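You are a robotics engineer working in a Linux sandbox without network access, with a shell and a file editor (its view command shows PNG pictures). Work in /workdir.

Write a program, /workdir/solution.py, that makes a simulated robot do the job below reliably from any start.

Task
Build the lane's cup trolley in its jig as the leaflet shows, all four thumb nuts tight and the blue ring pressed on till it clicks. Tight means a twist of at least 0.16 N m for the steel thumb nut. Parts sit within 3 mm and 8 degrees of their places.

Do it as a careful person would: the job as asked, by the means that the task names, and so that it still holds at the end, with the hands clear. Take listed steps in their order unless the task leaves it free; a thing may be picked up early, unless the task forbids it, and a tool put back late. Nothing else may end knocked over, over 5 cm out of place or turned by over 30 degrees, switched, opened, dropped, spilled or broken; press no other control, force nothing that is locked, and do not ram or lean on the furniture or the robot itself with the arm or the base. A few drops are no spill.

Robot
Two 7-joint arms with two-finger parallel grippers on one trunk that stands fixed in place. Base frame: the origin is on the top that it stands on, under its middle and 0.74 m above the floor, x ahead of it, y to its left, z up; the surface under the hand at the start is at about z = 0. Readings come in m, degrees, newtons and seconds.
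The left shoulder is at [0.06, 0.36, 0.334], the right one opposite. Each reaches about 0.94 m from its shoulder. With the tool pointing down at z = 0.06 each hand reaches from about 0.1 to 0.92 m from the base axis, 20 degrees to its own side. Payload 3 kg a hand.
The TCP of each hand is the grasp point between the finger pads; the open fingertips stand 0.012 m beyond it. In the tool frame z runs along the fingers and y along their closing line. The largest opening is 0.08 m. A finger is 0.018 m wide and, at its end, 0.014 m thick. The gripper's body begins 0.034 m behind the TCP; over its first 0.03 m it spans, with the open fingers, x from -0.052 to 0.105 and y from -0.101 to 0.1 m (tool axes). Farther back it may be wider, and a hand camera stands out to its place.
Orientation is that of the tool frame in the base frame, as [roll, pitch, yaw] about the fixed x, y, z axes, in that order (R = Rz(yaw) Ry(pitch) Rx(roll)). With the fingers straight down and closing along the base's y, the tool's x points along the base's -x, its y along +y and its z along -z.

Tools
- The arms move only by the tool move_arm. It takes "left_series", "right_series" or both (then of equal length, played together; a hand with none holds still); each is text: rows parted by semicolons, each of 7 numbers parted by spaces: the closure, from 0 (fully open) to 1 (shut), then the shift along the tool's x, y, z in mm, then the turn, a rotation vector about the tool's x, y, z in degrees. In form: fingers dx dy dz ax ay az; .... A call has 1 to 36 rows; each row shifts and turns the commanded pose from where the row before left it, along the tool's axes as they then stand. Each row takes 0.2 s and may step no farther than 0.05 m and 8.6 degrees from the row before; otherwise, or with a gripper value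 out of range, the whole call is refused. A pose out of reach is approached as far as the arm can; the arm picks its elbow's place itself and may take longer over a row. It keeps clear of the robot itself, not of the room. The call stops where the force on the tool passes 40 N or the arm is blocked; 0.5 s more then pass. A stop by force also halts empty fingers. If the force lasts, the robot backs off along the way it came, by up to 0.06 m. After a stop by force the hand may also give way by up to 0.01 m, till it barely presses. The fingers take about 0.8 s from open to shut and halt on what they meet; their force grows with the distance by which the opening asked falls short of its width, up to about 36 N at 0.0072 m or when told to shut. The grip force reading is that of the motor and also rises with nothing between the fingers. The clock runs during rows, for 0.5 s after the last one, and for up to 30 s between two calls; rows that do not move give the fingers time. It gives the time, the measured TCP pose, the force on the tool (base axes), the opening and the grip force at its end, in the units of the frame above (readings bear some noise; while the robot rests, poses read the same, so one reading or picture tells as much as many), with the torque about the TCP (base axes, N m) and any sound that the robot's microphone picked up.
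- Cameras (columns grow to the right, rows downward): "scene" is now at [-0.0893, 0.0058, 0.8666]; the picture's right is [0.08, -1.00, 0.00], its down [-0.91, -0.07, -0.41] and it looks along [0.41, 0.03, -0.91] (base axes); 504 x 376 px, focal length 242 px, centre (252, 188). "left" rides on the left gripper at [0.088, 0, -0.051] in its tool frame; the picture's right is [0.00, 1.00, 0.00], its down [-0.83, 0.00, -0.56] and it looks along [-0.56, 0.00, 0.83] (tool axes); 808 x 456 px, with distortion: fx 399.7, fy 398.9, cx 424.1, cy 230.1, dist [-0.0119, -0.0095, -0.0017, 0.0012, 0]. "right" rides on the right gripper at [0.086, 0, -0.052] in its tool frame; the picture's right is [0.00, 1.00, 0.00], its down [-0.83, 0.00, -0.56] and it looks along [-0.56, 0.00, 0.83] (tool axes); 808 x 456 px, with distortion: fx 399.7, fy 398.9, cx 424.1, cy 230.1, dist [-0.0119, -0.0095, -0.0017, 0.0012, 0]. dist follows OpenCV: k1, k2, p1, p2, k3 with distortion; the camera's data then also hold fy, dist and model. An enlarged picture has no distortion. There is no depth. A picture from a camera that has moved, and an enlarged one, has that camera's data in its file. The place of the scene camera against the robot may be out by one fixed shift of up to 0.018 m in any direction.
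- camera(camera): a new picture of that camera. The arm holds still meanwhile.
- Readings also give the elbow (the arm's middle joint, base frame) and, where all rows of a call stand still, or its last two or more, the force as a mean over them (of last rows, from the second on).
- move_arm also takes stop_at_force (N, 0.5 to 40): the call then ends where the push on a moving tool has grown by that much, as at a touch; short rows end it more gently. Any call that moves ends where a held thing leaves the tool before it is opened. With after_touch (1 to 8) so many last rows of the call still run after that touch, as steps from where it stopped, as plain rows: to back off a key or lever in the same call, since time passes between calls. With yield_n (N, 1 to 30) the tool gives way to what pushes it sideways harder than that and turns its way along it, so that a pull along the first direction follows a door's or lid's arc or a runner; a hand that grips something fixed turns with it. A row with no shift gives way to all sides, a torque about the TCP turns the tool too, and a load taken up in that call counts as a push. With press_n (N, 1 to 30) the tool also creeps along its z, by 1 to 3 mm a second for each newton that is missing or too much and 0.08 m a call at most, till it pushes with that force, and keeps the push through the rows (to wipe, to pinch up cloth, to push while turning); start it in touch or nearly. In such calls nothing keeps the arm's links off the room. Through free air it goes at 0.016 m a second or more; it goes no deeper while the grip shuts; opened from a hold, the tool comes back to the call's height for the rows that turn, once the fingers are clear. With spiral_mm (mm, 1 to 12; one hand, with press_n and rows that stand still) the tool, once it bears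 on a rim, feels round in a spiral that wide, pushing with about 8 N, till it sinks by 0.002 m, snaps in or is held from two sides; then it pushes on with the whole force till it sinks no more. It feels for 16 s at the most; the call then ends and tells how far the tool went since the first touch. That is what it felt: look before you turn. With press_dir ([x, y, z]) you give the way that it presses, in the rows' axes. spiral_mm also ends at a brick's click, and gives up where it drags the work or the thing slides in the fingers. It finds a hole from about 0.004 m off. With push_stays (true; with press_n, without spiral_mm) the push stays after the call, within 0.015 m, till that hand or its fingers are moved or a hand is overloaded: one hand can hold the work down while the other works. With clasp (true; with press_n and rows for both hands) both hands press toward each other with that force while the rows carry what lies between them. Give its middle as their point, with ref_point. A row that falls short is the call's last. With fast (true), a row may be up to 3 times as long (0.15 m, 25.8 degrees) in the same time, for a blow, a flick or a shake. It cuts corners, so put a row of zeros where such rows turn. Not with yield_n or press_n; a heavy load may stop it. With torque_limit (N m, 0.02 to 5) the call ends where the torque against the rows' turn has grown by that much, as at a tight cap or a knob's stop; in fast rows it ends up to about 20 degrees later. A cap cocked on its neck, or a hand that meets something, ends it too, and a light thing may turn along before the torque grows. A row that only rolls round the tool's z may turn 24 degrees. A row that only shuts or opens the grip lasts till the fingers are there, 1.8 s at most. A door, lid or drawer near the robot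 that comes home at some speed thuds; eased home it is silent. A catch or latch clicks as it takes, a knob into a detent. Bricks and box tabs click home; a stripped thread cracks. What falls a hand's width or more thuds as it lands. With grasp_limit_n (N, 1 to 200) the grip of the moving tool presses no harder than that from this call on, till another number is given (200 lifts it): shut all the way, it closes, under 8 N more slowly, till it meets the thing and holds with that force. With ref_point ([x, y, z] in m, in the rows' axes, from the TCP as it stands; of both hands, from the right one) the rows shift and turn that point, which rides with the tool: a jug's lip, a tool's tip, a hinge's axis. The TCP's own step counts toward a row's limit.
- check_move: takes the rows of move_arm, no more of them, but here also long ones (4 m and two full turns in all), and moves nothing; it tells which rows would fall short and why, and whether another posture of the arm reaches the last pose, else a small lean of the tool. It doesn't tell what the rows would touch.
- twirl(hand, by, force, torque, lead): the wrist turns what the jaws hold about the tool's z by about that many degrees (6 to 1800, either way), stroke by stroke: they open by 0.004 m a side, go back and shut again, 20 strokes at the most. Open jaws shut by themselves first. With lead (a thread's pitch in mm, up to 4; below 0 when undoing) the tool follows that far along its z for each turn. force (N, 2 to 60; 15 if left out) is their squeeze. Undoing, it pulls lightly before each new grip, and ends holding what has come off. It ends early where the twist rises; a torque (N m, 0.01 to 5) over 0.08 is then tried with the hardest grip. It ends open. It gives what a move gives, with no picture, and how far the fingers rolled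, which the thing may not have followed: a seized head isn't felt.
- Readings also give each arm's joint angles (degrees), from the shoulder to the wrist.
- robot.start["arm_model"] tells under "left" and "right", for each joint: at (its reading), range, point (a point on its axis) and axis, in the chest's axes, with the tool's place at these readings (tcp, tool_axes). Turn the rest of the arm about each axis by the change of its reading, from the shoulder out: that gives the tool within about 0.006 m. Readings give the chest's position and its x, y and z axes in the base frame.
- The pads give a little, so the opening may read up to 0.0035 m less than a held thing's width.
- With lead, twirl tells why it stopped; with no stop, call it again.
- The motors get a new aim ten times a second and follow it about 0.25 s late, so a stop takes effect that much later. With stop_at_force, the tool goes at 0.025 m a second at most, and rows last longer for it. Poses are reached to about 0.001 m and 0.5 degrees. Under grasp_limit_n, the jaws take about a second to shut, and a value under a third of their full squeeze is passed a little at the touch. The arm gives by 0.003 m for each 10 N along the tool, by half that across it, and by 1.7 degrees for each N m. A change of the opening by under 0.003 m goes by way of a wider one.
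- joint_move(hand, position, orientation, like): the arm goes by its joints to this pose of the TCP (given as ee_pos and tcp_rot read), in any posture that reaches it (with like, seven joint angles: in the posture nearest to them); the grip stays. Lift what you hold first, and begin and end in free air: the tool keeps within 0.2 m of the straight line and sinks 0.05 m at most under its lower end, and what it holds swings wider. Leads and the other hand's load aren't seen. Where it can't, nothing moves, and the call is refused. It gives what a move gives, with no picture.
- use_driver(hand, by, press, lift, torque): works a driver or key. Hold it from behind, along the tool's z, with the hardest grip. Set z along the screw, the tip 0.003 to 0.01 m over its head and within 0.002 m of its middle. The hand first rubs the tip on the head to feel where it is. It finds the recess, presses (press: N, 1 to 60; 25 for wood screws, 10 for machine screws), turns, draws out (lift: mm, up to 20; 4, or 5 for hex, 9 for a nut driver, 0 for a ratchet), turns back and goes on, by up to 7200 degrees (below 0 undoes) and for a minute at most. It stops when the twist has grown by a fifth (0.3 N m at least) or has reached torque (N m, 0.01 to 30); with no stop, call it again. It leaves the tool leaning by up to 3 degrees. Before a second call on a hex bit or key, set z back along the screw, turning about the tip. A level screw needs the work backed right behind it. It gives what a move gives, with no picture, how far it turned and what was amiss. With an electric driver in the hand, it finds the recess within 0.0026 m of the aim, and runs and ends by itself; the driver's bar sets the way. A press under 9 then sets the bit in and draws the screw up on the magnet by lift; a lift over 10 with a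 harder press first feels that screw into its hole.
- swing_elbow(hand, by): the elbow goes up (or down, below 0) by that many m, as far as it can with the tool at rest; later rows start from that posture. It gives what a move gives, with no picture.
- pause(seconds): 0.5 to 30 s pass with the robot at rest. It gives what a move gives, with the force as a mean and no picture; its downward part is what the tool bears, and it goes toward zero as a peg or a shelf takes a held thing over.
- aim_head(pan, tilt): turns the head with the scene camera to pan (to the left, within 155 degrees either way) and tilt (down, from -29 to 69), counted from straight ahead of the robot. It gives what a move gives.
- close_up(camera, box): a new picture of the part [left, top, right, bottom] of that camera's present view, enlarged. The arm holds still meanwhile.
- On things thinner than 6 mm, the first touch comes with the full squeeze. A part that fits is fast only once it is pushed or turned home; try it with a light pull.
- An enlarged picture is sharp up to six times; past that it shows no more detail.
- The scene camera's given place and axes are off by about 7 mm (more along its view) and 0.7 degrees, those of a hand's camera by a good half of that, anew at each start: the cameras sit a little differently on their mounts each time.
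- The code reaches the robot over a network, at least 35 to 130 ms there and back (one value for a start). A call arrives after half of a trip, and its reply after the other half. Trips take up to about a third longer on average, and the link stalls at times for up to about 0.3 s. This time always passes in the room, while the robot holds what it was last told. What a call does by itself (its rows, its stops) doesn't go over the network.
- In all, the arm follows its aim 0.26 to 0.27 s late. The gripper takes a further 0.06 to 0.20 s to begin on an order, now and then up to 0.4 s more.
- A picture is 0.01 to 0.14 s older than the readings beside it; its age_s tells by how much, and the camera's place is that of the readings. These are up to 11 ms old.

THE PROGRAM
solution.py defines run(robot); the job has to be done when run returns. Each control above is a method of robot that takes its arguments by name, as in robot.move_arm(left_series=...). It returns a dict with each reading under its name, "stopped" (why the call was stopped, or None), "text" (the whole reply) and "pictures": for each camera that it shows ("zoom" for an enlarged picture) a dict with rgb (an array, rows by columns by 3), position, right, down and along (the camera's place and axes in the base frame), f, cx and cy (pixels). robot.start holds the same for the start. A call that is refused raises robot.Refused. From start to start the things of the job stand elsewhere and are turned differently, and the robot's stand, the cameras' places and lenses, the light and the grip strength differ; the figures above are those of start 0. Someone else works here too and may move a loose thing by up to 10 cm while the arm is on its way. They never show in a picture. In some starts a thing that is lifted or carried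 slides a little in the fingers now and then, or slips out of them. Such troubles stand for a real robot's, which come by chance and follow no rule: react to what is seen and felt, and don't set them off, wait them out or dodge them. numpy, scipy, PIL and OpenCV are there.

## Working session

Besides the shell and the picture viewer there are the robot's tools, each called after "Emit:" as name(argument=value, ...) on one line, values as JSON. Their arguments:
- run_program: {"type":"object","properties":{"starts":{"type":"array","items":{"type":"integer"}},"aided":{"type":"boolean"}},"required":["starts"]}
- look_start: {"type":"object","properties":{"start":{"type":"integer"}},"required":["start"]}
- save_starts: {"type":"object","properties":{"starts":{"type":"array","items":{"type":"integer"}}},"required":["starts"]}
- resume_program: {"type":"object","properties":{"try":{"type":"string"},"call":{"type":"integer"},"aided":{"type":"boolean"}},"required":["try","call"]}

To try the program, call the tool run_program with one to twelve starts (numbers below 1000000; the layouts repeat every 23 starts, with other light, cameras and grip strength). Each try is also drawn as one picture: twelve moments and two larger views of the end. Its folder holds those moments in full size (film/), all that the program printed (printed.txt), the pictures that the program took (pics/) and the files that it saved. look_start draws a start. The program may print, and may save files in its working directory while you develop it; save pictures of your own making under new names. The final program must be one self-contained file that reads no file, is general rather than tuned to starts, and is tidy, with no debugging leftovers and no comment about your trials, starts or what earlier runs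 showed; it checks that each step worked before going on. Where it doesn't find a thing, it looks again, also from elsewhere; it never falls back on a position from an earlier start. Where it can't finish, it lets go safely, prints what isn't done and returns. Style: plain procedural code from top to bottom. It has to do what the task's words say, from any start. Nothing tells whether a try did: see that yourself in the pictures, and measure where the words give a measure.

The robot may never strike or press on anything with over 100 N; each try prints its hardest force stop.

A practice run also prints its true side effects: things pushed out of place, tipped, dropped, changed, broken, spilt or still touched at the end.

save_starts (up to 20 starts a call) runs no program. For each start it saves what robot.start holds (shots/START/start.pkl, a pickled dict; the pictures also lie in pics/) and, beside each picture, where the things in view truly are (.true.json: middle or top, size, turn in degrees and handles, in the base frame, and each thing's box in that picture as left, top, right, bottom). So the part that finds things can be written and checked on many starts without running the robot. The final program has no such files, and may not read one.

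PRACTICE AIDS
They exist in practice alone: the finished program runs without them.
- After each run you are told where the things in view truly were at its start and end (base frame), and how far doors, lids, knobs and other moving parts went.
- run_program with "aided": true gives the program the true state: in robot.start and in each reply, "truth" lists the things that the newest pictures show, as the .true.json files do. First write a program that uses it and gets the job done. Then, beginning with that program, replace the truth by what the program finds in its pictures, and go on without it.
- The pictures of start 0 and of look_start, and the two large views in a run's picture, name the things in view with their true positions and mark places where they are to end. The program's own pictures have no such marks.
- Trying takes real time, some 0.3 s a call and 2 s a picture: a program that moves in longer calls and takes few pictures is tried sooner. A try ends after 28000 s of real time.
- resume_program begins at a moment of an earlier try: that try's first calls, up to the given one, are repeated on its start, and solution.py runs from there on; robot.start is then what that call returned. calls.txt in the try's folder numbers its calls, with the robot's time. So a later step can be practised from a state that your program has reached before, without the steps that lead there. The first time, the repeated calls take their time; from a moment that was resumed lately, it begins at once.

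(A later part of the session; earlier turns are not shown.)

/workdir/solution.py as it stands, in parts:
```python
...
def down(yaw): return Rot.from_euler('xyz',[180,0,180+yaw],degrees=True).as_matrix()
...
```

View /tmp/a.png

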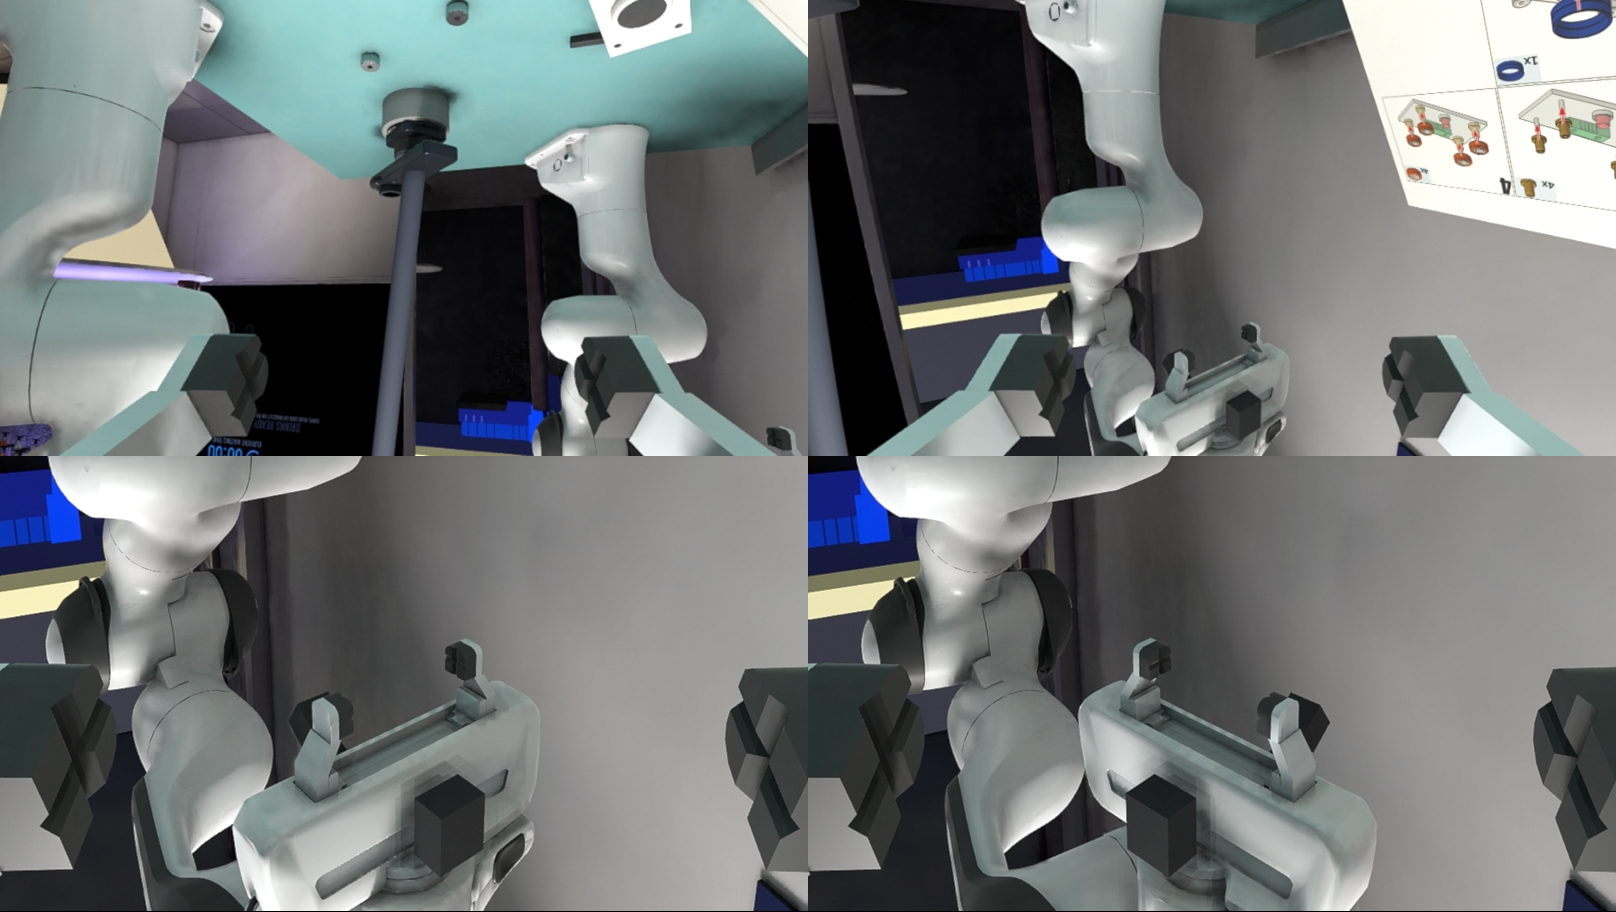

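```bash
cd /workdir
mkdir -p src; cat > src/10_head.py <<'E'
"""Builds the cup trolley in its jig, in the order of the leaflet.

Lengths are in metres and angles in degrees. The jig's frame has x along the
chassis and y from the tag's socket toward the leaflet. A hand's yaw is the
compass direction in which its camera looks when the fingers point down.
"""
import cv2
import numpy as np
from scipy import ndimage
from scipy.optimize import least_squares
from scipy.spatial.transform import Rotation

# The arms.
SIDE = {"right": 1, "left": -1}
OTHER = {"right": "left", "left": "right"}
UPPER_ARM, FOREARM, KNEE, WRIST, FLANGE = 0.316, 0.384, 0.0825, 0.088, 0.207
PARK = np.array([38.0, -58.0, 0.0, 116.0, 0.0, 122.0, 0.0])
OPENING, FINGERTIP = 0.08, 0.012
HOVER = 0.125

# Balls that cover a right arm: link, x, y, z, radius.
BALLS = np.array([
    [0, 0, 0, -0.29, 0.085], [0, 0, 0, -0.2, 0.068], [0, 0, 0, -0.12, 0.066],
    [0, 0, 0.07, 0, 0.062], [0, 0, -0.07, 0, 0.062], [0, 0, 0, 0, 0.062],
    [1, 0, 0, 0.11, 0.068], [1, 0, 0, 0.19, 0.06], [1, 0.01, 0, 0.27, 0.062],
    [1, KNEE, 0.055, UPPER_ARM, 0.058], [1, KNEE, -0.055, UPPER_ARM, 0.058],
    [2, 0, 0, -0.32, 0.066], [2, 0, 0, -0.24, 0.06], [2, 0, 0.04, -0.18, 0.052],
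    [2, 0, 0.085, -0.09, 0.036], [2, 0, 0.08, 0, 0.05], [2, 0, 0.01, 0, 0.052],
    [3, 0, 0, -0.035, 0.05], [3, 0, 0, 0.03, 0.05], [3, 0, 0, 0.09, 0.048],
    [4, 0, 0.072, -0.067, 0.034], [4, 0, 0.036, -0.067, 0.034], [4, 0, 0, -0.067, 0.034],
    [4, 0, -0.036, -0.067, 0.034], [4, 0, -0.072, -0.067, 0.034],
    [4, -0.036, 0, -0.075, 0.02], [4, 0.045, 0, -0.08, 0.024], [4, 0.086, 0, -0.06, 0.028],
    [4, 0, 0, -0.015, 0.022]])
MAST = np.array([[0, 0, 0.02, 0.055], [0.045, 0, 0.08, 0.032], [0, 0, 0.08, 0.035], [-0.05, 0, 0.08, 0.035]]
                + [[-0.16 * s, 0, 0.09 + 0.74 * s, 0.024] for s in np.linspace(0, 1, 25)]
                + [[-0.13, 0, 0.86, 0.08]])

# The leaflet's stand and the wall behind it, from the foot of the leaflet.
LEAFLET_HEIGHT, LEAFLET_LEAN, LEAFLET_LENGTH, WALL_BEHIND = 0.265, 27.0, 0.42, 0.22


E
cat > src/20_kin.py <<'E'
# ---------------------------------------------------------------- geometry

def turn(axis, angle):
    """Rotation matrices about the x (0), y (1) or z (2) axis."""
    angle = np.radians(angle)
    i, j = (axis + 1) % 3, (axis + 2) % 3
    matrix = np.zeros(np.shape(angle) + (3, 3))
    matrix[..., axis, axis] = 1
    matrix[..., i, i] = matrix[..., j, j] = np.cos(angle)
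    matrix[..., j, i] = np.sin(angle)
    matrix[..., i, j] = -np.sin(angle)
    return matrix


def pointing_down(yaw):
    return turn(2, yaw) @ np.diag([-1.0, 1.0, -1.0])


def yaw_of(axes):
    return np.degrees(np.arctan2(-axes[1, 0], -axes[0, 0]))


def wrap(angle, period=360.0):
    return (angle + period / 2) % period - period / 2


def norm(vectors):
    return np.linalg.norm(vectors, axis=-1)


def unit(vectors):
    return vectors / np.maximum(norm(vectors), 1e-12)[..., None]


def at_height(point, z):
    return np.array([point[0], point[1], z])


def from_frame(frame, points):
    """Points given in a frame (x, y, yaw) on the bench, in base axes."""
    return np.asarray(points, float) @ turn(2, frame[2]).T + [frame[0], frame[1], 0]


def to_frame(frame, points):
    return (np.asarray(points, float) - [frame[0], frame[1], 0]) @ turn(2, frame[2])


# ---------------------------------------------------------------- postures

def links(job, hand, joints):
    """Origins and axes of the shoulder, upper arm, wrist, flange and tool."""
    side = SIDE[hand]
    column = turn(2, side * joints[..., 0])
    upper = column @ turn(1, joints[..., 1]) @ turn(2, side * joints[..., 2])
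    fore = upper @ turn(1, joints[..., 3])
    rolled = fore @ turn(2, side * joints[..., 4])
    bent = rolled @ turn(1, joints[..., 5])
    tool = bent @ turn(2, side * joints[..., 6])
    shoulder = job["shoulder"][hand] + 0 * upper[..., 0]
    wrist = shoulder + upper @ [KNEE, 0, UPPER_ARM] + fore @ [-KNEE, 0, FOREARM]
    flange = wrist - WRIST * bent[..., 0]
    tcp = flange + FLANGE * tool[..., 2]
    return np.stack([shoulder, shoulder, wrist, flange, tcp], -2), np.stack([column, upper, rolled, bent, tool], -3)


def ball_centres(job, hand, joints):
    origins, axes = links(job, hand, joints)
    link = BALLS[:, 0].astype(int)
    offsets = BALLS[:, 1:4] * [1, SIDE[hand], 1]
    return origins[..., link, :] + np.einsum("...kij,kj->...ki", axes[..., link, :, :], offsets)


def postures(job, hand, position, axes):
    """Joint angles for a tool pose, along the arm's redundancy; nan where there are none."""
    side = SIDE[hand]
    last = np.arange(job["limits"][6, 0] + 8, job["limits"][6, 1] - 6, 6.0)
    bent = axes[..., None, :, :] @ turn(2, -side * last)
    reach = np.asarray(position)[..., None, :] - FLANGE * bent[..., 2] + WRIST * bent[..., 0] - job["shoulder"][hand]
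    a, b = np.hypot(UPPER_ARM, KNEE), np.hypot(FOREARM, KNEE)
    found = []
    with np.errstate(invalid="ignore"):
        elbow = np.degrees(np.arccos((norm(reach) ** 2 - a * a - b * b) / (2 * a * b))
                           + np.arctan2(KNEE, UPPER_ARM) + np.arctan2(KNEE, FOREARM))
        in_fore = np.array([KNEE, 0, UPPER_ARM]) @ turn(1, elbow) + [-KNEE, 0, FOREARM]
        in_bent = np.einsum("...i,...ij->...j", reach, bent)
        for branch in (1, -1):
            bend = np.degrees(branch * np.arccos(in_fore[..., 2] / np.hypot(in_bent[..., 0], in_bent[..., 2]))
                              - np.arctan2(in_bent[..., 0], in_bent[..., 2]))
            rolled = bent @ turn(1, -bend)
            in_rolled = np.einsum("...i,...ij->...j", reach, rolled) * np.sign(in_fore[..., :1])
            roll = -np.degrees(np.arctan2(in_rolled[..., 1], in_rolled[..., 0]))
            upper = rolled @ turn(2, -roll) @ turn(1, -elbow)
            for lean in (1, -1):
                found.append(np.stack([
                    side * np.degrees(np.arctan2(lean * upper[..., 1, 2], lean * upper[..., 0, 2])),
                    lean * np.degrees(np.arccos(np.clip(upper[..., 2, 2], -1, 1))),
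                    side * np.degrees(np.arctan2(lean * upper[..., 2, 1], -lean * upper[..., 2, 0])),
                    elbow, side * roll, wrap(bend - 80) + 80, last + 0 * elbow], -1))
    return np.concatenate(found, -2)


def slack(job, joints):
    """How far each joint is from the end of its range."""
    return np.nan_to_num(np.minimum(joints - job["limits"][:, 0], job["limits"][:, 1] - joints), nan=-1)


def swivel(job, hand, joints):
    """How far the elbow leans out of the upright plane through shoulder and wrist."""
    origins, axes = links(job, hand, joints)
    line = unit(origins[..., 2, :] - origins[..., 0, :])
    across = unit(np.cross(line, [0, 0, 1]))
    elbow = axes[..., 1, :, :] @ [KNEE, 0, UPPER_ARM]
    return np.abs(np.degrees(np.arctan2((elbow * across).sum(-1), (elbow * np.cross(across, line)).sum(-1))))


def room_gap(job, hand, joints):
    """Least distance of the arm from the leaflet, the wall and the bench."""
    centres = ball_centres(job, hand, joints)[..., 6:, :]
    along, back, up = np.moveaxis(to_frame(job["leaflet"], centres), -1, 0)
    lean = np.radians(LEAFLET_LEAN)
    outside = np.stack([up * np.sin(lean) - back * np.cos(lean), up - LEAFLET_HEIGHT, np.abs(along) - LEAFLET_LENGTH / 2])
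    leaflet = np.maximum(outside.max(0), 0.75 * np.sqrt((np.maximum(outside, 0) ** 2).sum(0)) * (outside.max(0) > 0) - (outside.max(0) <= 0))
    bench = np.where(BALLS[6:, 0] < 3, up - 0.08, 1)
    return (np.minimum(np.minimum(leaflet, WALL_BEHIND - back), bench) - BALLS[6:, 4]).min(-1)


def robot_gap(job, hand, joints):
    """Least distance of the arm from its own shoulder, the mast and the other arm."""
    centres = ball_centres(job, hand, joints)
    other = ball_centres(job, OTHER[hand], joint_angles(job, OTHER[hand]))
    fixed = np.vstack([MAST, np.c_[other, BALLS[:, 4]]])
    moving = centres[..., 6:, :]
    squared = (moving ** 2).sum(-1)[..., None] - 2 * moving @ fixed[:, :3].T + (fixed[:, :3] ** 2).sum(-1)
    outer = np.sqrt(np.maximum(squared, 0)) - BALLS[6:, 4, None] - fixed[:, 3]
    own = norm(centres[..., 15:, None, :] - centres[..., None, :8, :]) - BALLS[15:, 4, None] - BALLS[:8, 4]
    folded = norm(centres[..., 20:, None, :] - centres[..., None, 11:15, :]) - BALLS[20:, 4, None] - BALLS[11:15, 4]
    return np.minimum(np.minimum(outer.min((-1, -2)), own.min((-1, -2))), folded.min((-1, -2)) + 0.02)


def posture_cost(job, hand, joints):
    """Low for an upright elbow with room to spare; infinite for a posture that can't be had."""
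    cost = np.full(joints.shape[:-1], np.inf)
    spare = slack(job, joints)
    valid = spare.min(-1) > 2.5
    valid[valid] = swivel(job, hand, joints[valid]) < 70
    joints, spare = joints[valid], spare[valid]
    room, robot = room_gap(job, hand, joints), robot_gap(job, hand, joints)
    cost[valid] = np.where(
        (room > 0.004) & (robot > 0.002),
        swivel(job, hand, joints) * 0.6 + (np.maximum(0, 14 - spare) ** 2).sum(-1) * 0.15
        + np.maximum(0, 0.04 - room) * 1500 + np.maximum(0, 0.04 - robot) * 1500
        + np.maximum(0, 40 - joints[:, 3]) + np.maximum(0, np.abs(joints[:, 4]) - 45) * 0.2
        + np.maximum(0, np.abs(joints[:, 2]) - 90) * 0.2,
        np.inf)
    return cost


def ranked_postures(job, hand, targets, axes, rise, penalty):
    """The best posture for each tool pose from which the tool can go straight in by `rise`.

    Gives (cost, hand, index of the pose, joint angles before going in), best first.
    """
    targets = np.broadcast_to(targets, (len(axes), 3))
    high = postures(job, hand, targets - rise * axes[..., 2], axes)
    high[~np.isfinite(penalty)] = np.nan
    cost = posture_cost(job, hand, high)
    if rise:
        for part in (0.5, 0):
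            low = postures(job, hand, targets - part * rise * axes[..., 2], axes)
            low[~np.isfinite(cost)] = np.nan
            twin = np.roll(low, low.shape[1] // 4, 1), np.roll(low, -low.shape[1] // 4, 1)
            twin = np.where((np.arange(low.shape[1]) // (low.shape[1] // 4) % 2)[:, None], *twin)
            cost = np.maximum(cost, np.minimum(posture_cost(job, hand, low), posture_cost(job, hand, twin)))
    cost = cost + 0.04 * np.nan_to_num(np.abs(high - joint_angles(job, hand)).sum(-1)) + penalty[:, None]
    best = cost.argmin(1)
    return sorted(((cost[i, k], hand, i, high[i, k]) for i, k in enumerate(best) if np.isfinite(cost[i, k])),
                  key=lambda option: option[0])


def way_is_clear(job, hand, start, end):
    """Whether the straight way in joint space keeps off the room, the robot and the work."""
    way = np.linspace(start, end, 30)
    tcp = links(job, hand, way)[0][:, 4]
    lowest = (ball_centres(job, hand, way)[:, 17:, 2] - BALLS[17:, 4]).min(1)
    room, robot = room_gap(job, hand, way), robot_gap(job, hand, way)
    line = unit(tcp[-1] - tcp[0])
    stray = norm(np.cross(tcp - tcp[0], line)) if line.any() else norm(tcp - tcp[0])
    return (room.min() > min(0.025, room[0] - 0.003, room[-1] - 0.003)
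            and robot.min() > min(0.012, robot[0] - 0.003, robot[-1] - 0.003)
            and lowest.min() > min(0.1, lowest[0] - 0.004, lowest[-1] - 0.004)
            and tcp[:, 2].min() > min(tcp[0, 2], tcp[-1, 2]) - 0.035 and stray.max() < 0.17)


def route(job, hand, start, end):
    """Postures to pass through on the way to `end`, or None."""
    if way_is_clear(job, hand, start, end):
        return [end]
    rng = np.random.default_rng(0)
    for attempt in range(600):
        spread = 8 + attempt / 12
        shares = np.sort(rng.uniform(0.1, 0.9, 1 + attempt // 200))
        stops = [start + share * (end - start) + rng.normal(0, spread, 7) for share in shares]
        legs = [start] + stops + [end]
        if all(slack(job, stop).min() > 8 for stop in stops) and all(
                way_is_clear(job, hand, a, b) for a, b in zip(legs, legs[1:])):
            return legs[1:]
    return None


def joint_angles(job, hand):
    return np.array(job["now"][hand + "_joint angles"], float)


E
cat > /tmp/t4.py <<'E'
import pickle,json,glob,time
exec(open('src/10_head.py').read()+open('src/20_kin.py').read())
np.set_printoptions(suppress=True,precision=3,linewidth=200)
st=pickle.load(open('shots/0/start.pkl','rb'))
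job=dict(shoulder={h:np.array(st['chest position'])+st['arm_model'][h]['point'][0] for h in SIDE},limits=np.array(st['arm_model']['left']['range']),now={})
def setq(l,r): job['now']={'left_joint angles':l,'right_joint angles':r}
job['leaflet']=(*from_frame((0.3677,.1273,-135),[0,.19,0])[:2],-135)
print(links(job,'right',PARK)[0])
# compare with the robot's verdicts
setq([-47, -31, -3, 147, -2, 65, -4],[34, -54, 2, 148, 1, 85, 5])
for h,q,v in [('left',[-25,-13,44,170,-155,-22,-15],'no'),('left',[-90, 13, 93, 158, 149, -26, -148],'ok'),('left',[-89, 11, 90, 158, 154, -25, 25],'ok'),('left',[18, 14, 78, 153, 148, -27, -145],'ok'),('left',[-9, 12, 113, 164, 152, -24, 41],'ok'),('left',[-9, 12, 113, 164, 152, -23, -50],'ok'),('left',[87,12,2,140,-1,28,0],'no'),('left',[76, 16, 4, 134, -2, 31, -9],'ok'),
 ('right',[70,48,0,78,0,54,0],'no'),('right',[71,60,5,57,-5,64,5],'no'),('right',[74,33,4,104,-4,43,10],'no'),('right',[94,16,-3,133,2,31,0],'no'),('right',[83, 19, 5, 128, -3, 33, 1],'ok'),('right',[80,9,7,144,-3,27,0],'no'),('right',[76,26,3,116,-2,38,10],'no')]:
    print(h,q,v,robot_gap(job,h,np.array(q,float)).round(3))
setq(PARK,PARK)
yaws=np.arange(0,360,15.)
seen=set()
for f in sorted(glob.glob('shots/*/pics/000_scene.true.json')):
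    T=json.load(open(f))['things']; mir=any(t['name']=='leaflet' and t['yaw']>-90 for t in T)
    for t in T:
        if t['name'] in('leaflet','trolley chassis'): continue
        p=np.array(t['centre']); p[2]=0.015
        if mir: p[1]*=-1
        rl=np.hypot(p[0]-.06,p[1]-.36)
        if 0.33<rl<0.7 and p[0]>0.16 and (p[0]-p[1])*.7071<0.31: continue
        t0=time.time()
        o={h:ranked_postures(job,h,p,pointing_down(yaws),0.11,np.zeros(24)) for h in SIDE}
        c=min(v[0][0] if v else 999 for v in o.values())
        if c>22: print(f.split('/')[1],t['name'][-5:],p[:2],' | '.join(f"{h[0]} n{len(v)} "+(f"c{v[0][0]:.0f} {v[0][3].round()}" if v else '') for h,v in o.items()))
print(time.time()-t0)
E
python3 /tmp/t4.py
```

```text
[[ 0.06  -0.36   0.334]
 [ 0.06  -0.36   0.334]
 [ 0.105 -0.324  0.845]
 [ 0.175 -0.27   0.845]
 [ 0.175 -0.27   0.638]]
left [-25, -13, 44, 170, -155, -22, -15] no -0.0
left [-90, 13, 93, 158, 149, -26, -148] ok 0.051
left [-89, 11, 90, 158, 154, -25, 25] ok 0.047
left [18, 14, 78, 153, 148, -27, -145] ok 0.012
left [-9, 12, 113, 164, 152, -24, 41] ok 0.018
left [-9, 12, 113, 164, 152, -23, -50] ok 0.017
left [87, 12, 2, 140, -1, 28, 0] no -0.018
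left [76, 16, 4, 134, -2, 31, -9] ok 0.055
right [70, 48, 0, 78, 0, 54, 0] no -0.01
right [71, 60, 5, 57, -5, 64, 5] no -0.042
right [74, 33, 4, 104, -4, 43, 10] no -0.013
right [94, 16, -3, 133, 2, 31, 0] no -0.015
right [83, 19, 5, 128, -3, 33, 1] ok 0.018
right [80, 9, 7, 144, -3, 27, 0] no -0.019
right [76, 26, 3, 116, -2, 38, 10] no -0.004
0 wheel [0.286 0.39 ] r n22 c44 [ 52.  67.  41.  55. -40.  70.  -3.] | l n24 c58 [ 86. -12. -84. 158. 152. -26.  -3.]
0 b nut [0.075 0.105] r n6 c55 [  5.  49.  79. 139. -66.  54. -93.] | l n6 c70 [ -21.  -15.   98.  153. -148.  -28.   93.]
0  ring [0.198 0.277] r n9 c31 [ 66.  33.  13. 104. -10.  44. -51.] | l n9 c117 [ 81. -14. -40. 169. 158. -23.   3.]
1 wheel [ 0.349 -0.102] r n5 c39 [103.  -4. -63. 159.  -9.  24.  93.] | l n5 c31 [ 53.  18.   5. 128.  -3.  33.  15.]
1 wheel [ 0.115 -0.021] r n0  | l n0 
1 b nut [0.654 0.205] r n0  | l n15 c25 [ 14.  27.   1. 113.  -1.  39. -75.]
11 b nut [ 0.37  -0.099] r n3 c56 [-24.   1.  64. 155.  -3.  24.  87.] | l n3 c48 [ 61.  19.  -5. 127.   3.  34.   9.]
11 b nut [ 0.4   -0.052] r n5 c34 [ 43.   7.  -1. 146.   0.  27.  87.] | l n5 c32 [ 57.  17.  -6. 131.   4.  32.   3.]
11  ring [ 0.143 -0.054] r n9 c34 [ 51. -14.  29. 171.  18.  22. -57.] | l n9 c33 [ -1.  14.  75. 151. -28.  28. -81.]
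13 wheel [0.695 0.16 ] r n0  | l n0 
14 b nut [0.176 0.276] r n5 c51 [ 66.  33.  15. 105. -12.  43. -33.] | l n0 
14 b nut [0.154 0.046] r n12 c27 [ -2.  10.  75. 153. -22.  27. -87.] | l n12 c27 [ 55. -11.  21. 169.  11.  22. -69.]
14  ring [ 0.067 -0.112] r n6 c76 [ -20.  -10.  101.  153. -157.  -27.  105.] | l n9 c64 [   6.   56.   81.  137.  -71.   60. -105.]
15 b nut [ 0.108 -0.025] r n0  | l n0 
15 b nut [ 0.45  -0.011] r n3 c42 [ 41.  16.   0. 133.  -0.  32.  87.] | l n3 c40 [ 48.  17.  -4. 130.   2.  33.  -3.]
16 wheel [0.332 0.394] r n0  | l n24 c64 [  53.   14.  -69.  149. -153.  -29.   -9.]
16  ring [0.14  0.053] r n9 c38 [ -1.  13.  75. 151. -28.  28. -81.] | l n9 c36 [ 50. -14.  30. 171.  18.  22. -57.]
17 b nut [0.498 0.053] r n5 c27 [ 46.  26.  -3. 116.   2.  38.  87.] | l n5 c24 [ 32.  17.   3. 131.  -1.  32.  -9.]
17  ring [ 0.103 -0.137] r n23 c62 [ -8.  12.  96. 158. 152. -26.  39.] | l n23 c37 [ 14.  36.  68. 134. -51.  44.  15.]
18 b nut [0.464 0.002] r n3 c43 [ 42.  18.   0. 129.  -0.  33.  87.] | l n3 c40 [ 40.  18.   1. 130.  -1.  33.  -3.]
18  ring [0.11  0.069] r n7 c58 [  5.  18.  73. 149. -35.  31. -87.] | l n7 c81 [129. -27. -64. 171. -51.  32.   9.]
19  ring [0.073 0.185] r n14 c48 [ 57.  22.  31. 128. -19.  35.  -3.] | l n14 c100 [  32.  -11.   45.  166. -159.  -23.   -3.]
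20  ring [0.105 0.062] r n2 c68 [  8.  12.  72. 151. -25.  28. -93.] | l n2 c73 [ 39. -21.  55. 171.  41.  27. -51.]
21 wheel [0.582 0.14 ] r n5 c27 [47. 45. -4. 83.  3. 52. 87.] | l n5 c22 [ 20.  21.   3. 124.  -2.  35. -21.]
22 wheel [0.323 0.41 ] r n0  | l n24 c63 [  52.   13.  -71.  150. -154.  -28.    3.]
22  ring [ 0.065 -0.128] r n7 c120 [  6.   8.  89. 156. 160. -25. -21.] | l n14 c68 [  9.  58.  80. 134. -71.  62.  15.]
25 clamp [0.715 0.198] r n0  | l n12 c23 [ 17.  36.  -4.  98.   3.  46. -93.]
25  ring [ 0.086 -0.125] r n14 c85 [  3.  12.  90. 156. 153. -26. -33.] | l n15 c49 [  8.  47.  76. 135. -63.  53. -81.]
3 wheel [0.47 0.01] r n3 c41 [ 42.  19.  -0. 127.   0.  34.  87.] | l n3 c38 [ 36.  18.   4. 130.  -2.  33.  -3.]
3 r tag [0.647 0.177] r n6 c57 [43. 64. -1. 48.  1. 68. 87.] | l n7 c46 [ 16.  28.   1. 113.  -1.  39. -57.]
3  ring [ 0.139 -0.007] r n7 c55 [ 96.  -6. -20. 163.  -5.  22. -69.] | l n7 c53 [ 55.  -4.  24. 161.   4.  23. -75.]
4  bush [0.491 0.046] r n5 c28 [ 46.  24.  -3. 118.   2.  37.  87.] | l n5 c24 [ 36.  17.  -0. 131.   0.  32.  -9.]
4  ring [0.15  0.042] r n12 c35 [ -5.  10.  78. 153. -22.  26. -87.] | l n12 c31 [ 53. -11.  24. 169.  12.  22. -69.]
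6 wheel [0.477 0.031] r n5 c28 [ 46.  22.  -3. 123.   2.  35.  87.] | l n5 c26 [ 44.  17.  -6. 131.   3.  32.  -9.]
7 r tag [0.525 0.066] r n3 c41 [ 43.  30.  -1. 109.   1.  41.  87.] | l n3 c38 [ 38.  19.  -6. 127.   3.  34. -15.]
7  ring [ 0.108 -0.079] r n7 c84 [ -41.  -16.  112.  147. -149.  -30.   75.] | l n7 c56 [  7.  21.  72. 146. -38.  33. -99.]
8 b nut [0.445 0.002] r n5 c26 [ 47.  16.  -3. 132.   2.  32.  87.] | l n5 c22 [ 46.  16.  -3. 132.   1.  32.  -3.]
8 b nut [0.049 0.164] r n21 c74 [ 16.  60.  78. 127. -71.  63.  15.] | l n23 c81 [  20.  -12.   63.  163. -153.  -25.   -3.]
9 clamp [0.319 0.387] r n23 c24 [ 65.  63.  12.  51. -12.  67.  15.] | l n24 c62 [  62.   13.  -76.  152. -152.  -28.   -9.]
9 b nut [0.493 0.037] r n5 c37 [ 44.  24.  -1. 119.   1.  37.  87.] | l n5 c34 [ 39.  18.  -2. 129.   1.  33.  -9.]
9 b nut [ 0.148 -0.054] r n10 c32 [ 57. -13.  20. 171.  12.  22. -69.] | l n10 c28 [ -1.  14.  75. 151. -29.  29. -81.]
0.1915132999420166
```

```bash
cd /workdir && ls && cat src/10_head.py src/20_kin.py
```

```text
dev
pics
runs
shots
solution.py
src
start0
"""Builds the cup trolley in its jig, in the order of the leaflet.

Lengths are in metres and angles in degrees. The jig's frame has x along the
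chassis and y from the tag's socket toward the leaflet. A hand's yaw is the
compass direction in which its camera looks when the fingers point down.
"""
import cv2
import numpy as np
from scipy import ndimage
from scipy.optimize import least_squares
from scipy.spatial.transform import Rotation

# The arms.
SIDE = {"right": 1, "left": -1}
OTHER = {"right": "left", "left": "right"}
UPPER_ARM, FOREARM, KNEE, WRIST, FLANGE = 0.316, 0.384, 0.0825, 0.088, 0.207
PARK = np.array([38.0, -58.0, 0.0, 116.0, 0.0, 122.0, 0.0])
OPENING, FINGERTIP = 0.08, 0.012
HOVER = 0.125

# Balls that cover a right arm: link, x, y, z, radius.
BALLS = np.array([
    [0, 0, 0, -0.29, 0.085], [0, 0, 0, -0.2, 0.068], [0, 0, 0, -0.12, 0.066],
    [0, 0, 0.07, 0, 0.062], [0, 0, -0.07, 0, 0.062], [0, 0, 0, 0, 0.062],
    [1, 0, 0, 0.11, 0.068], [1, 0, 0, 0.19, 0.06], [1, 0.01, 0, 0.27, 0.062],
    [1, KNEE, 0.055, UPPER_ARM, 0.058], [1, KNEE, -0.055, UPPER_ARM, 0.058],
    [2, 0, 0, -0.32, 0.066], [2, 0, 0, -0.24, 0.06], [2, 0, 0.04, -0.18, 0.052],
    [2, 0, 0.085, -0.09, 0.036], [2, 0, 0.08, 0, 0.05], [2, 0, 0.01, 0, 0.052],
    [3, 0, 0, -0.035, 0.05], [3, 0, 0, 0.03, 0.05], [3, 0, 0, 0.09, 0.048],
    [4, 0, 0.072, -0.067, 0.034], [4, 0, 0.036, -0.067, 0.034], [4, 0, 0, -0.067, 0.034],
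    [4, 0, -0.036, -0.067, 0.034], [4, 0, -0.072, -0.067, 0.034],
    [4, -0.036, 0, -0.075, 0.02], [4, 0.045, 0, -0.08, 0.024], [4, 0.086, 0, -0.06, 0.028],
    [4, 0, 0, -0.015, 0.022]])
MAST = np.array([[0, 0, 0.02, 0.055], [0.045, 0, 0.08, 0.032], [0, 0, 0.08, 0.035], [-0.05, 0, 0.08, 0.035]]
                + [[-0.16 * s, 0, 0.09 + 0.74 * s, 0.024] for s in np.linspace(0, 1, 25)]
                + [[-0.13, 0, 0.86, 0.08]])

# The leaflet's stand and the wall behind it, from the foot of the leaflet.
LEAFLET_HEIGHT, LEAFLET_LEAN, LEAFLET_LENGTH, WALL_BEHIND = 0.265, 27.0, 0.42, 0.22


# ---------------------------------------------------------------- geometry

def turn(axis, angle):
    """Rotation matrices about the x (0), y (1) or z (2) axis."""
    angle = np.radians(angle)
    i, j = (axis + 1) % 3, (axis + 2) % 3
    matrix = np.zeros(np.shape(angle) + (3, 3))
    matrix[..., axis, axis] = 1
    matrix[..., i, i] = matrix[..., j, j] = np.cos(angle)
    matrix[..., j, i] = np.sin(angle)
    matrix[..., i, j] = -np.sin(angle)
    return matrix


def pointing_down(yaw):
    return turn(2, yaw) @ np.diag([-1.0, 1.0, -1.0])


def yaw_of(axes):
    return np.degrees(np.arctan2(-axes[1, 0], -axes[0, 0]))


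def wrap(angle, period=360.0):
    return (angle + period / 2) % period - period / 2


def norm(vectors):
    return np.linalg.norm(vectors, axis=-1)


def unit(vectors):
    return vectors / np.maximum(norm(vectors), 1e-12)[..., None]


def at_height(point, z):
    return np.array([point[0], point[1], z])


def from_frame(frame, points):
    """Points given in a frame (x, y, yaw) on the bench, in base axes."""
    return np.asarray(points, float) @ turn(2, frame[2]).T + [frame[0], frame[1], 0]


def to_frame(frame, points):
    return (np.asarray(points, float) - [frame[0], frame[1], 0]) @ turn(2, frame[2])


# ---------------------------------------------------------------- postures

def links(job, hand, joints):
    """Origins and axes of the shoulder, upper arm, wrist, flange and tool."""
    side = SIDE[hand]
    column = turn(2, side * joints[..., 0])
    upper = column @ turn(1, joints[..., 1]) @ turn(2, side * joints[..., 2])
    fore = upper @ turn(1, joints[..., 3])
    rolled = fore @ turn(2, side * joints[..., 4])
    bent = rolled @ turn(1, joints[..., 5])
    tool = bent @ turn(2, side * joints[..., 6])
    shoulder = job["shoulder"][hand] + 0 * upper[..., 0]
    wrist = shoulder + upper @ [KNEE, 0, UPPER_ARM] + fore @ [-KNEE, 0, FOREARM]
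    flange = wrist - WRIST * bent[..., 0]
    tcp = flange + FLANGE * tool[..., 2]
    return np.stack([shoulder, shoulder, wrist, flange, tcp], -2), np.stack([column, upper, rolled, bent, tool], -3)


def ball_centres(job, hand, joints):
    origins, axes = links(job, hand, joints)
    link = BALLS[:, 0].astype(int)
    offsets = BALLS[:, 1:4] * [1, SIDE[hand], 1]
    return origins[..., link, :] + np.einsum("...kij,kj->...ki", axes[..., link, :, :], offsets)


def postures(job, hand, position, axes):
    """Joint angles for a tool pose, along the arm's redundancy; nan where there are none."""
    side = SIDE[hand]
    last = np.arange(job["limits"][6, 0] + 8, job["limits"][6, 1] - 6, 6.0)
    bent = axes[..., None, :, :] @ turn(2, -side * last)
    reach = np.asarray(position)[..., None, :] - FLANGE * bent[..., 2] + WRIST * bent[..., 0] - job["shoulder"][hand]
    a, b = np.hypot(UPPER_ARM, KNEE), np.hypot(FOREARM, KNEE)
    found = []
    with np.errstate(invalid="ignore"):
        elbow = np.degrees(np.arccos((norm(reach) ** 2 - a * a - b * b) / (2 * a * b))
                           + np.arctan2(KNEE, UPPER_ARM) + np.arctan2(KNEE, FOREARM))
        in_fore = np.array([KNEE, 0, UPPER_ARM]) @ turn(1, elbow) + [-KNEE, 0, FOREARM]
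        in_bent = np.einsum("...i,...ij->...j", reach, bent)
        for branch in (1, -1):
            bend = np.degrees(branch * np.arccos(in_fore[..., 2] / np.hypot(in_bent[..., 0], in_bent[..., 2]))
                              - np.arctan2(in_bent[..., 0], in_bent[..., 2]))
            rolled = bent @ turn(1, -bend)
            in_rolled = np.einsum("...i,...ij->...j", reach, rolled) * np.sign(in_fore[..., :1])
            roll = -np.degrees(np.arctan2(in_rolled[..., 1], in_rolled[..., 0]))
            upper = rolled @ turn(2, -roll) @ turn(1, -elbow)
            for lean in (1, -1):
                found.append(np.stack([
                    side * np.degrees(np.arctan2(lean * upper[..., 1, 2], lean * upper[..., 0, 2])),
                    lean * np.degrees(np.arccos(np.clip(upper[..., 2, 2], -1, 1))),
                    side * np.degrees(np.arctan2(lean * upper[..., 2, 1], -lean * upper[..., 2, 0])),
                    elbow, side * roll, wrap(bend - 80) + 80, last + 0 * elbow], -1))
    return np.concatenate(found, -2)


def slack(job, joints):
    """How far each joint is from the end of its range."""
    return np.nan_to_num(np.minimum(joints - job["limits"][:, 0], job["limits"][:, 1] - joints), nan=-1)


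def swivel(job, hand, joints):
    """How far the elbow leans out of the upright plane through shoulder and wrist."""
    origins, axes = links(job, hand, joints)
    line = unit(origins[..., 2, :] - origins[..., 0, :])
    across = unit(np.cross(line, [0, 0, 1]))
    elbow = axes[..., 1, :, :] @ [KNEE, 0, UPPER_ARM]
    return np.abs(np.degrees(np.arctan2((elbow * across).sum(-1), (elbow * np.cross(across, line)).sum(-1))))


def room_gap(job, hand, joints):
    """Least distance of the arm from the leaflet, the wall and the bench."""
    centres = ball_centres(job, hand, joints)[..., 6:, :]
    along, back, up = np.moveaxis(to_frame(job["leaflet"], centres), -1, 0)
    lean = np.radians(LEAFLET_LEAN)
    outside = np.stack([up * np.sin(lean) - back * np.cos(lean), up - LEAFLET_HEIGHT, np.abs(along) - LEAFLET_LENGTH / 2])
    leaflet = np.maximum(outside.max(0), 0.75 * np.sqrt((np.maximum(outside, 0) ** 2).sum(0)) * (outside.max(0) > 0) - (outside.max(0) <= 0))
    bench = np.where(BALLS[6:, 0] < 3, up - 0.08, 1)
    return (np.minimum(np.minimum(leaflet, WALL_BEHIND - back), bench) - BALLS[6:, 4]).min(-1)


def robot_gap(job, hand, joints):
    """Least distance of the arm from its own shoulder, the mast and the other arm."""
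    centres = ball_centres(job, hand, joints)
    other = ball_centres(job, OTHER[hand], joint_angles(job, OTHER[hand]))
    fixed = np.vstack([MAST, np.c_[other, BALLS[:, 4]]])
    moving = centres[..., 6:, :]
    squared = (moving ** 2).sum(-1)[..., None] - 2 * moving @ fixed[:, :3].T + (fixed[:, :3] ** 2).sum(-1)
    outer = np.sqrt(np.maximum(squared, 0)) - BALLS[6:, 4, None] - fixed[:, 3]
    own = norm(centres[..., 15:, None, :] - centres[..., None, :8, :]) - BALLS[15:, 4, None] - BALLS[:8, 4]
    folded = norm(centres[..., 20:, None, :] - centres[..., None, 11:15, :]) - BALLS[20:, 4, None] - BALLS[11:15, 4]
    return np.minimum(np.minimum(outer.min((-1, -2)), own.min((-1, -2))), folded.min((-1, -2)) + 0.02)


def posture_cost(job, hand, joints):
    """Low for an upright elbow with room to spare; infinite for a posture that can't be had."""
    cost = np.full(joints.shape[:-1], np.inf)
    spare = slack(job, joints)
    valid = spare.min(-1) > 2.5
    valid[valid] = swivel(job, hand, joints[valid]) < 70
    joints, spare = joints[valid], spare[valid]
    room, robot = room_gap(job, hand, joints), robot_gap(job, hand, joints)
    cost[valid] = np.where(
        (room > 0.004) & (robot > 0.002),
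        swivel(job, hand, joints) * 0.6 + (np.maximum(0, 14 - spare) ** 2).sum(-1) * 0.15
        + np.maximum(0, 0.04 - room) * 1500 + np.maximum(0, 0.04 - robot) * 1500
        + np.maximum(0, 40 - joints[:, 3]) + np.maximum(0, np.abs(joints[:, 4]) - 45) * 0.2
        + np.maximum(0, np.abs(joints[:, 2]) - 90) * 0.2,
        np.inf)
    return cost


def ranked_postures(job, hand, targets, axes, rise, penalty):
    """The best posture for each tool pose from which the tool can go straight in by `rise`.

    Gives (cost, hand, index of the pose, joint angles before going in), best first.
    """
    targets = np.broadcast_to(targets, (len(axes), 3))
    high = postures(job, hand, targets - rise * axes[..., 2], axes)
    high[~np.isfinite(penalty)] = np.nan
    cost = posture_cost(job, hand, high)
    if rise:
        for part in (0.5, 0):
            low = postures(job, hand, targets - part * rise * axes[..., 2], axes)
            low[~np.isfinite(cost)] = np.nan
            twin = np.roll(low, low.shape[1] // 4, 1), np.roll(low, -low.shape[1] // 4, 1)
            twin = np.where((np.arange(low.shape[1]) // (low.shape[1] // 4) % 2)[:, None], *twin)
            cost = np.maximum(cost, np.minimum(posture_cost(job, hand, low), posture_cost(job, hand, twin)))
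    cost = cost + 0.04 * np.nan_to_num(np.abs(high - joint_angles(job, hand)).sum(-1)) + penalty[:, None]
    best = cost.argmin(1)
    return sorted(((cost[i, k], hand, i, high[i, k]) for i, k in enumerate(best) if np.isfinite(cost[i, k])),
                  key=lambda option: option[0])


def way_is_clear(job, hand, start, end):
    """Whether the straight way in joint space keeps off the room, the robot and the work."""
    way = np.linspace(start, end, 30)
    tcp = links(job, hand, way)[0][:, 4]
    lowest = (ball_centres(job, hand, way)[:, 17:, 2] - BALLS[17:, 4]).min(1)
    room, robot = room_gap(job, hand, way), robot_gap(job, hand, way)
    line = unit(tcp[-1] - tcp[0])
    stray = norm(np.cross(tcp - tcp[0], line)) if line.any() else norm(tcp - tcp[0])
    return (room.min() > min(0.025, room[0] - 0.003, room[-1] - 0.003)
            and robot.min() > min(0.012, robot[0] - 0.003, robot[-1] - 0.003)
            and lowest.min() > min(0.1, lowest[0] - 0.004, lowest[-1] - 0.004)
            and tcp[:, 2].min() > min(tcp[0, 2], tcp[-1, 2]) - 0.035 and stray.max() < 0.17)


def route(job, hand, start, end):
    """Postures to pass through on the way to `end`, or None."""
    if way_is_clear(job, hand, start, end):
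        return [end]
    rng = np.random.default_rng(0)
    for attempt in range(600):
        spread = 8 + attempt / 12
        shares = np.sort(rng.uniform(0.1, 0.9, 1 + attempt // 200))
        stops = [start + share * (end - start) + rng.normal(0, spread, 7) for share in shares]
        legs = [start] + stops + [end]
        if all(slack(job, stop).min() > 8 for stop in stops) and all(
                way_is_clear(job, hand, a, b) for a, b in zip(legs, legs[1:])):
            return legs[1:]
    return None


def joint_angles(job, hand):
    return np.array(job["now"][hand + "_joint angles"], float)
```

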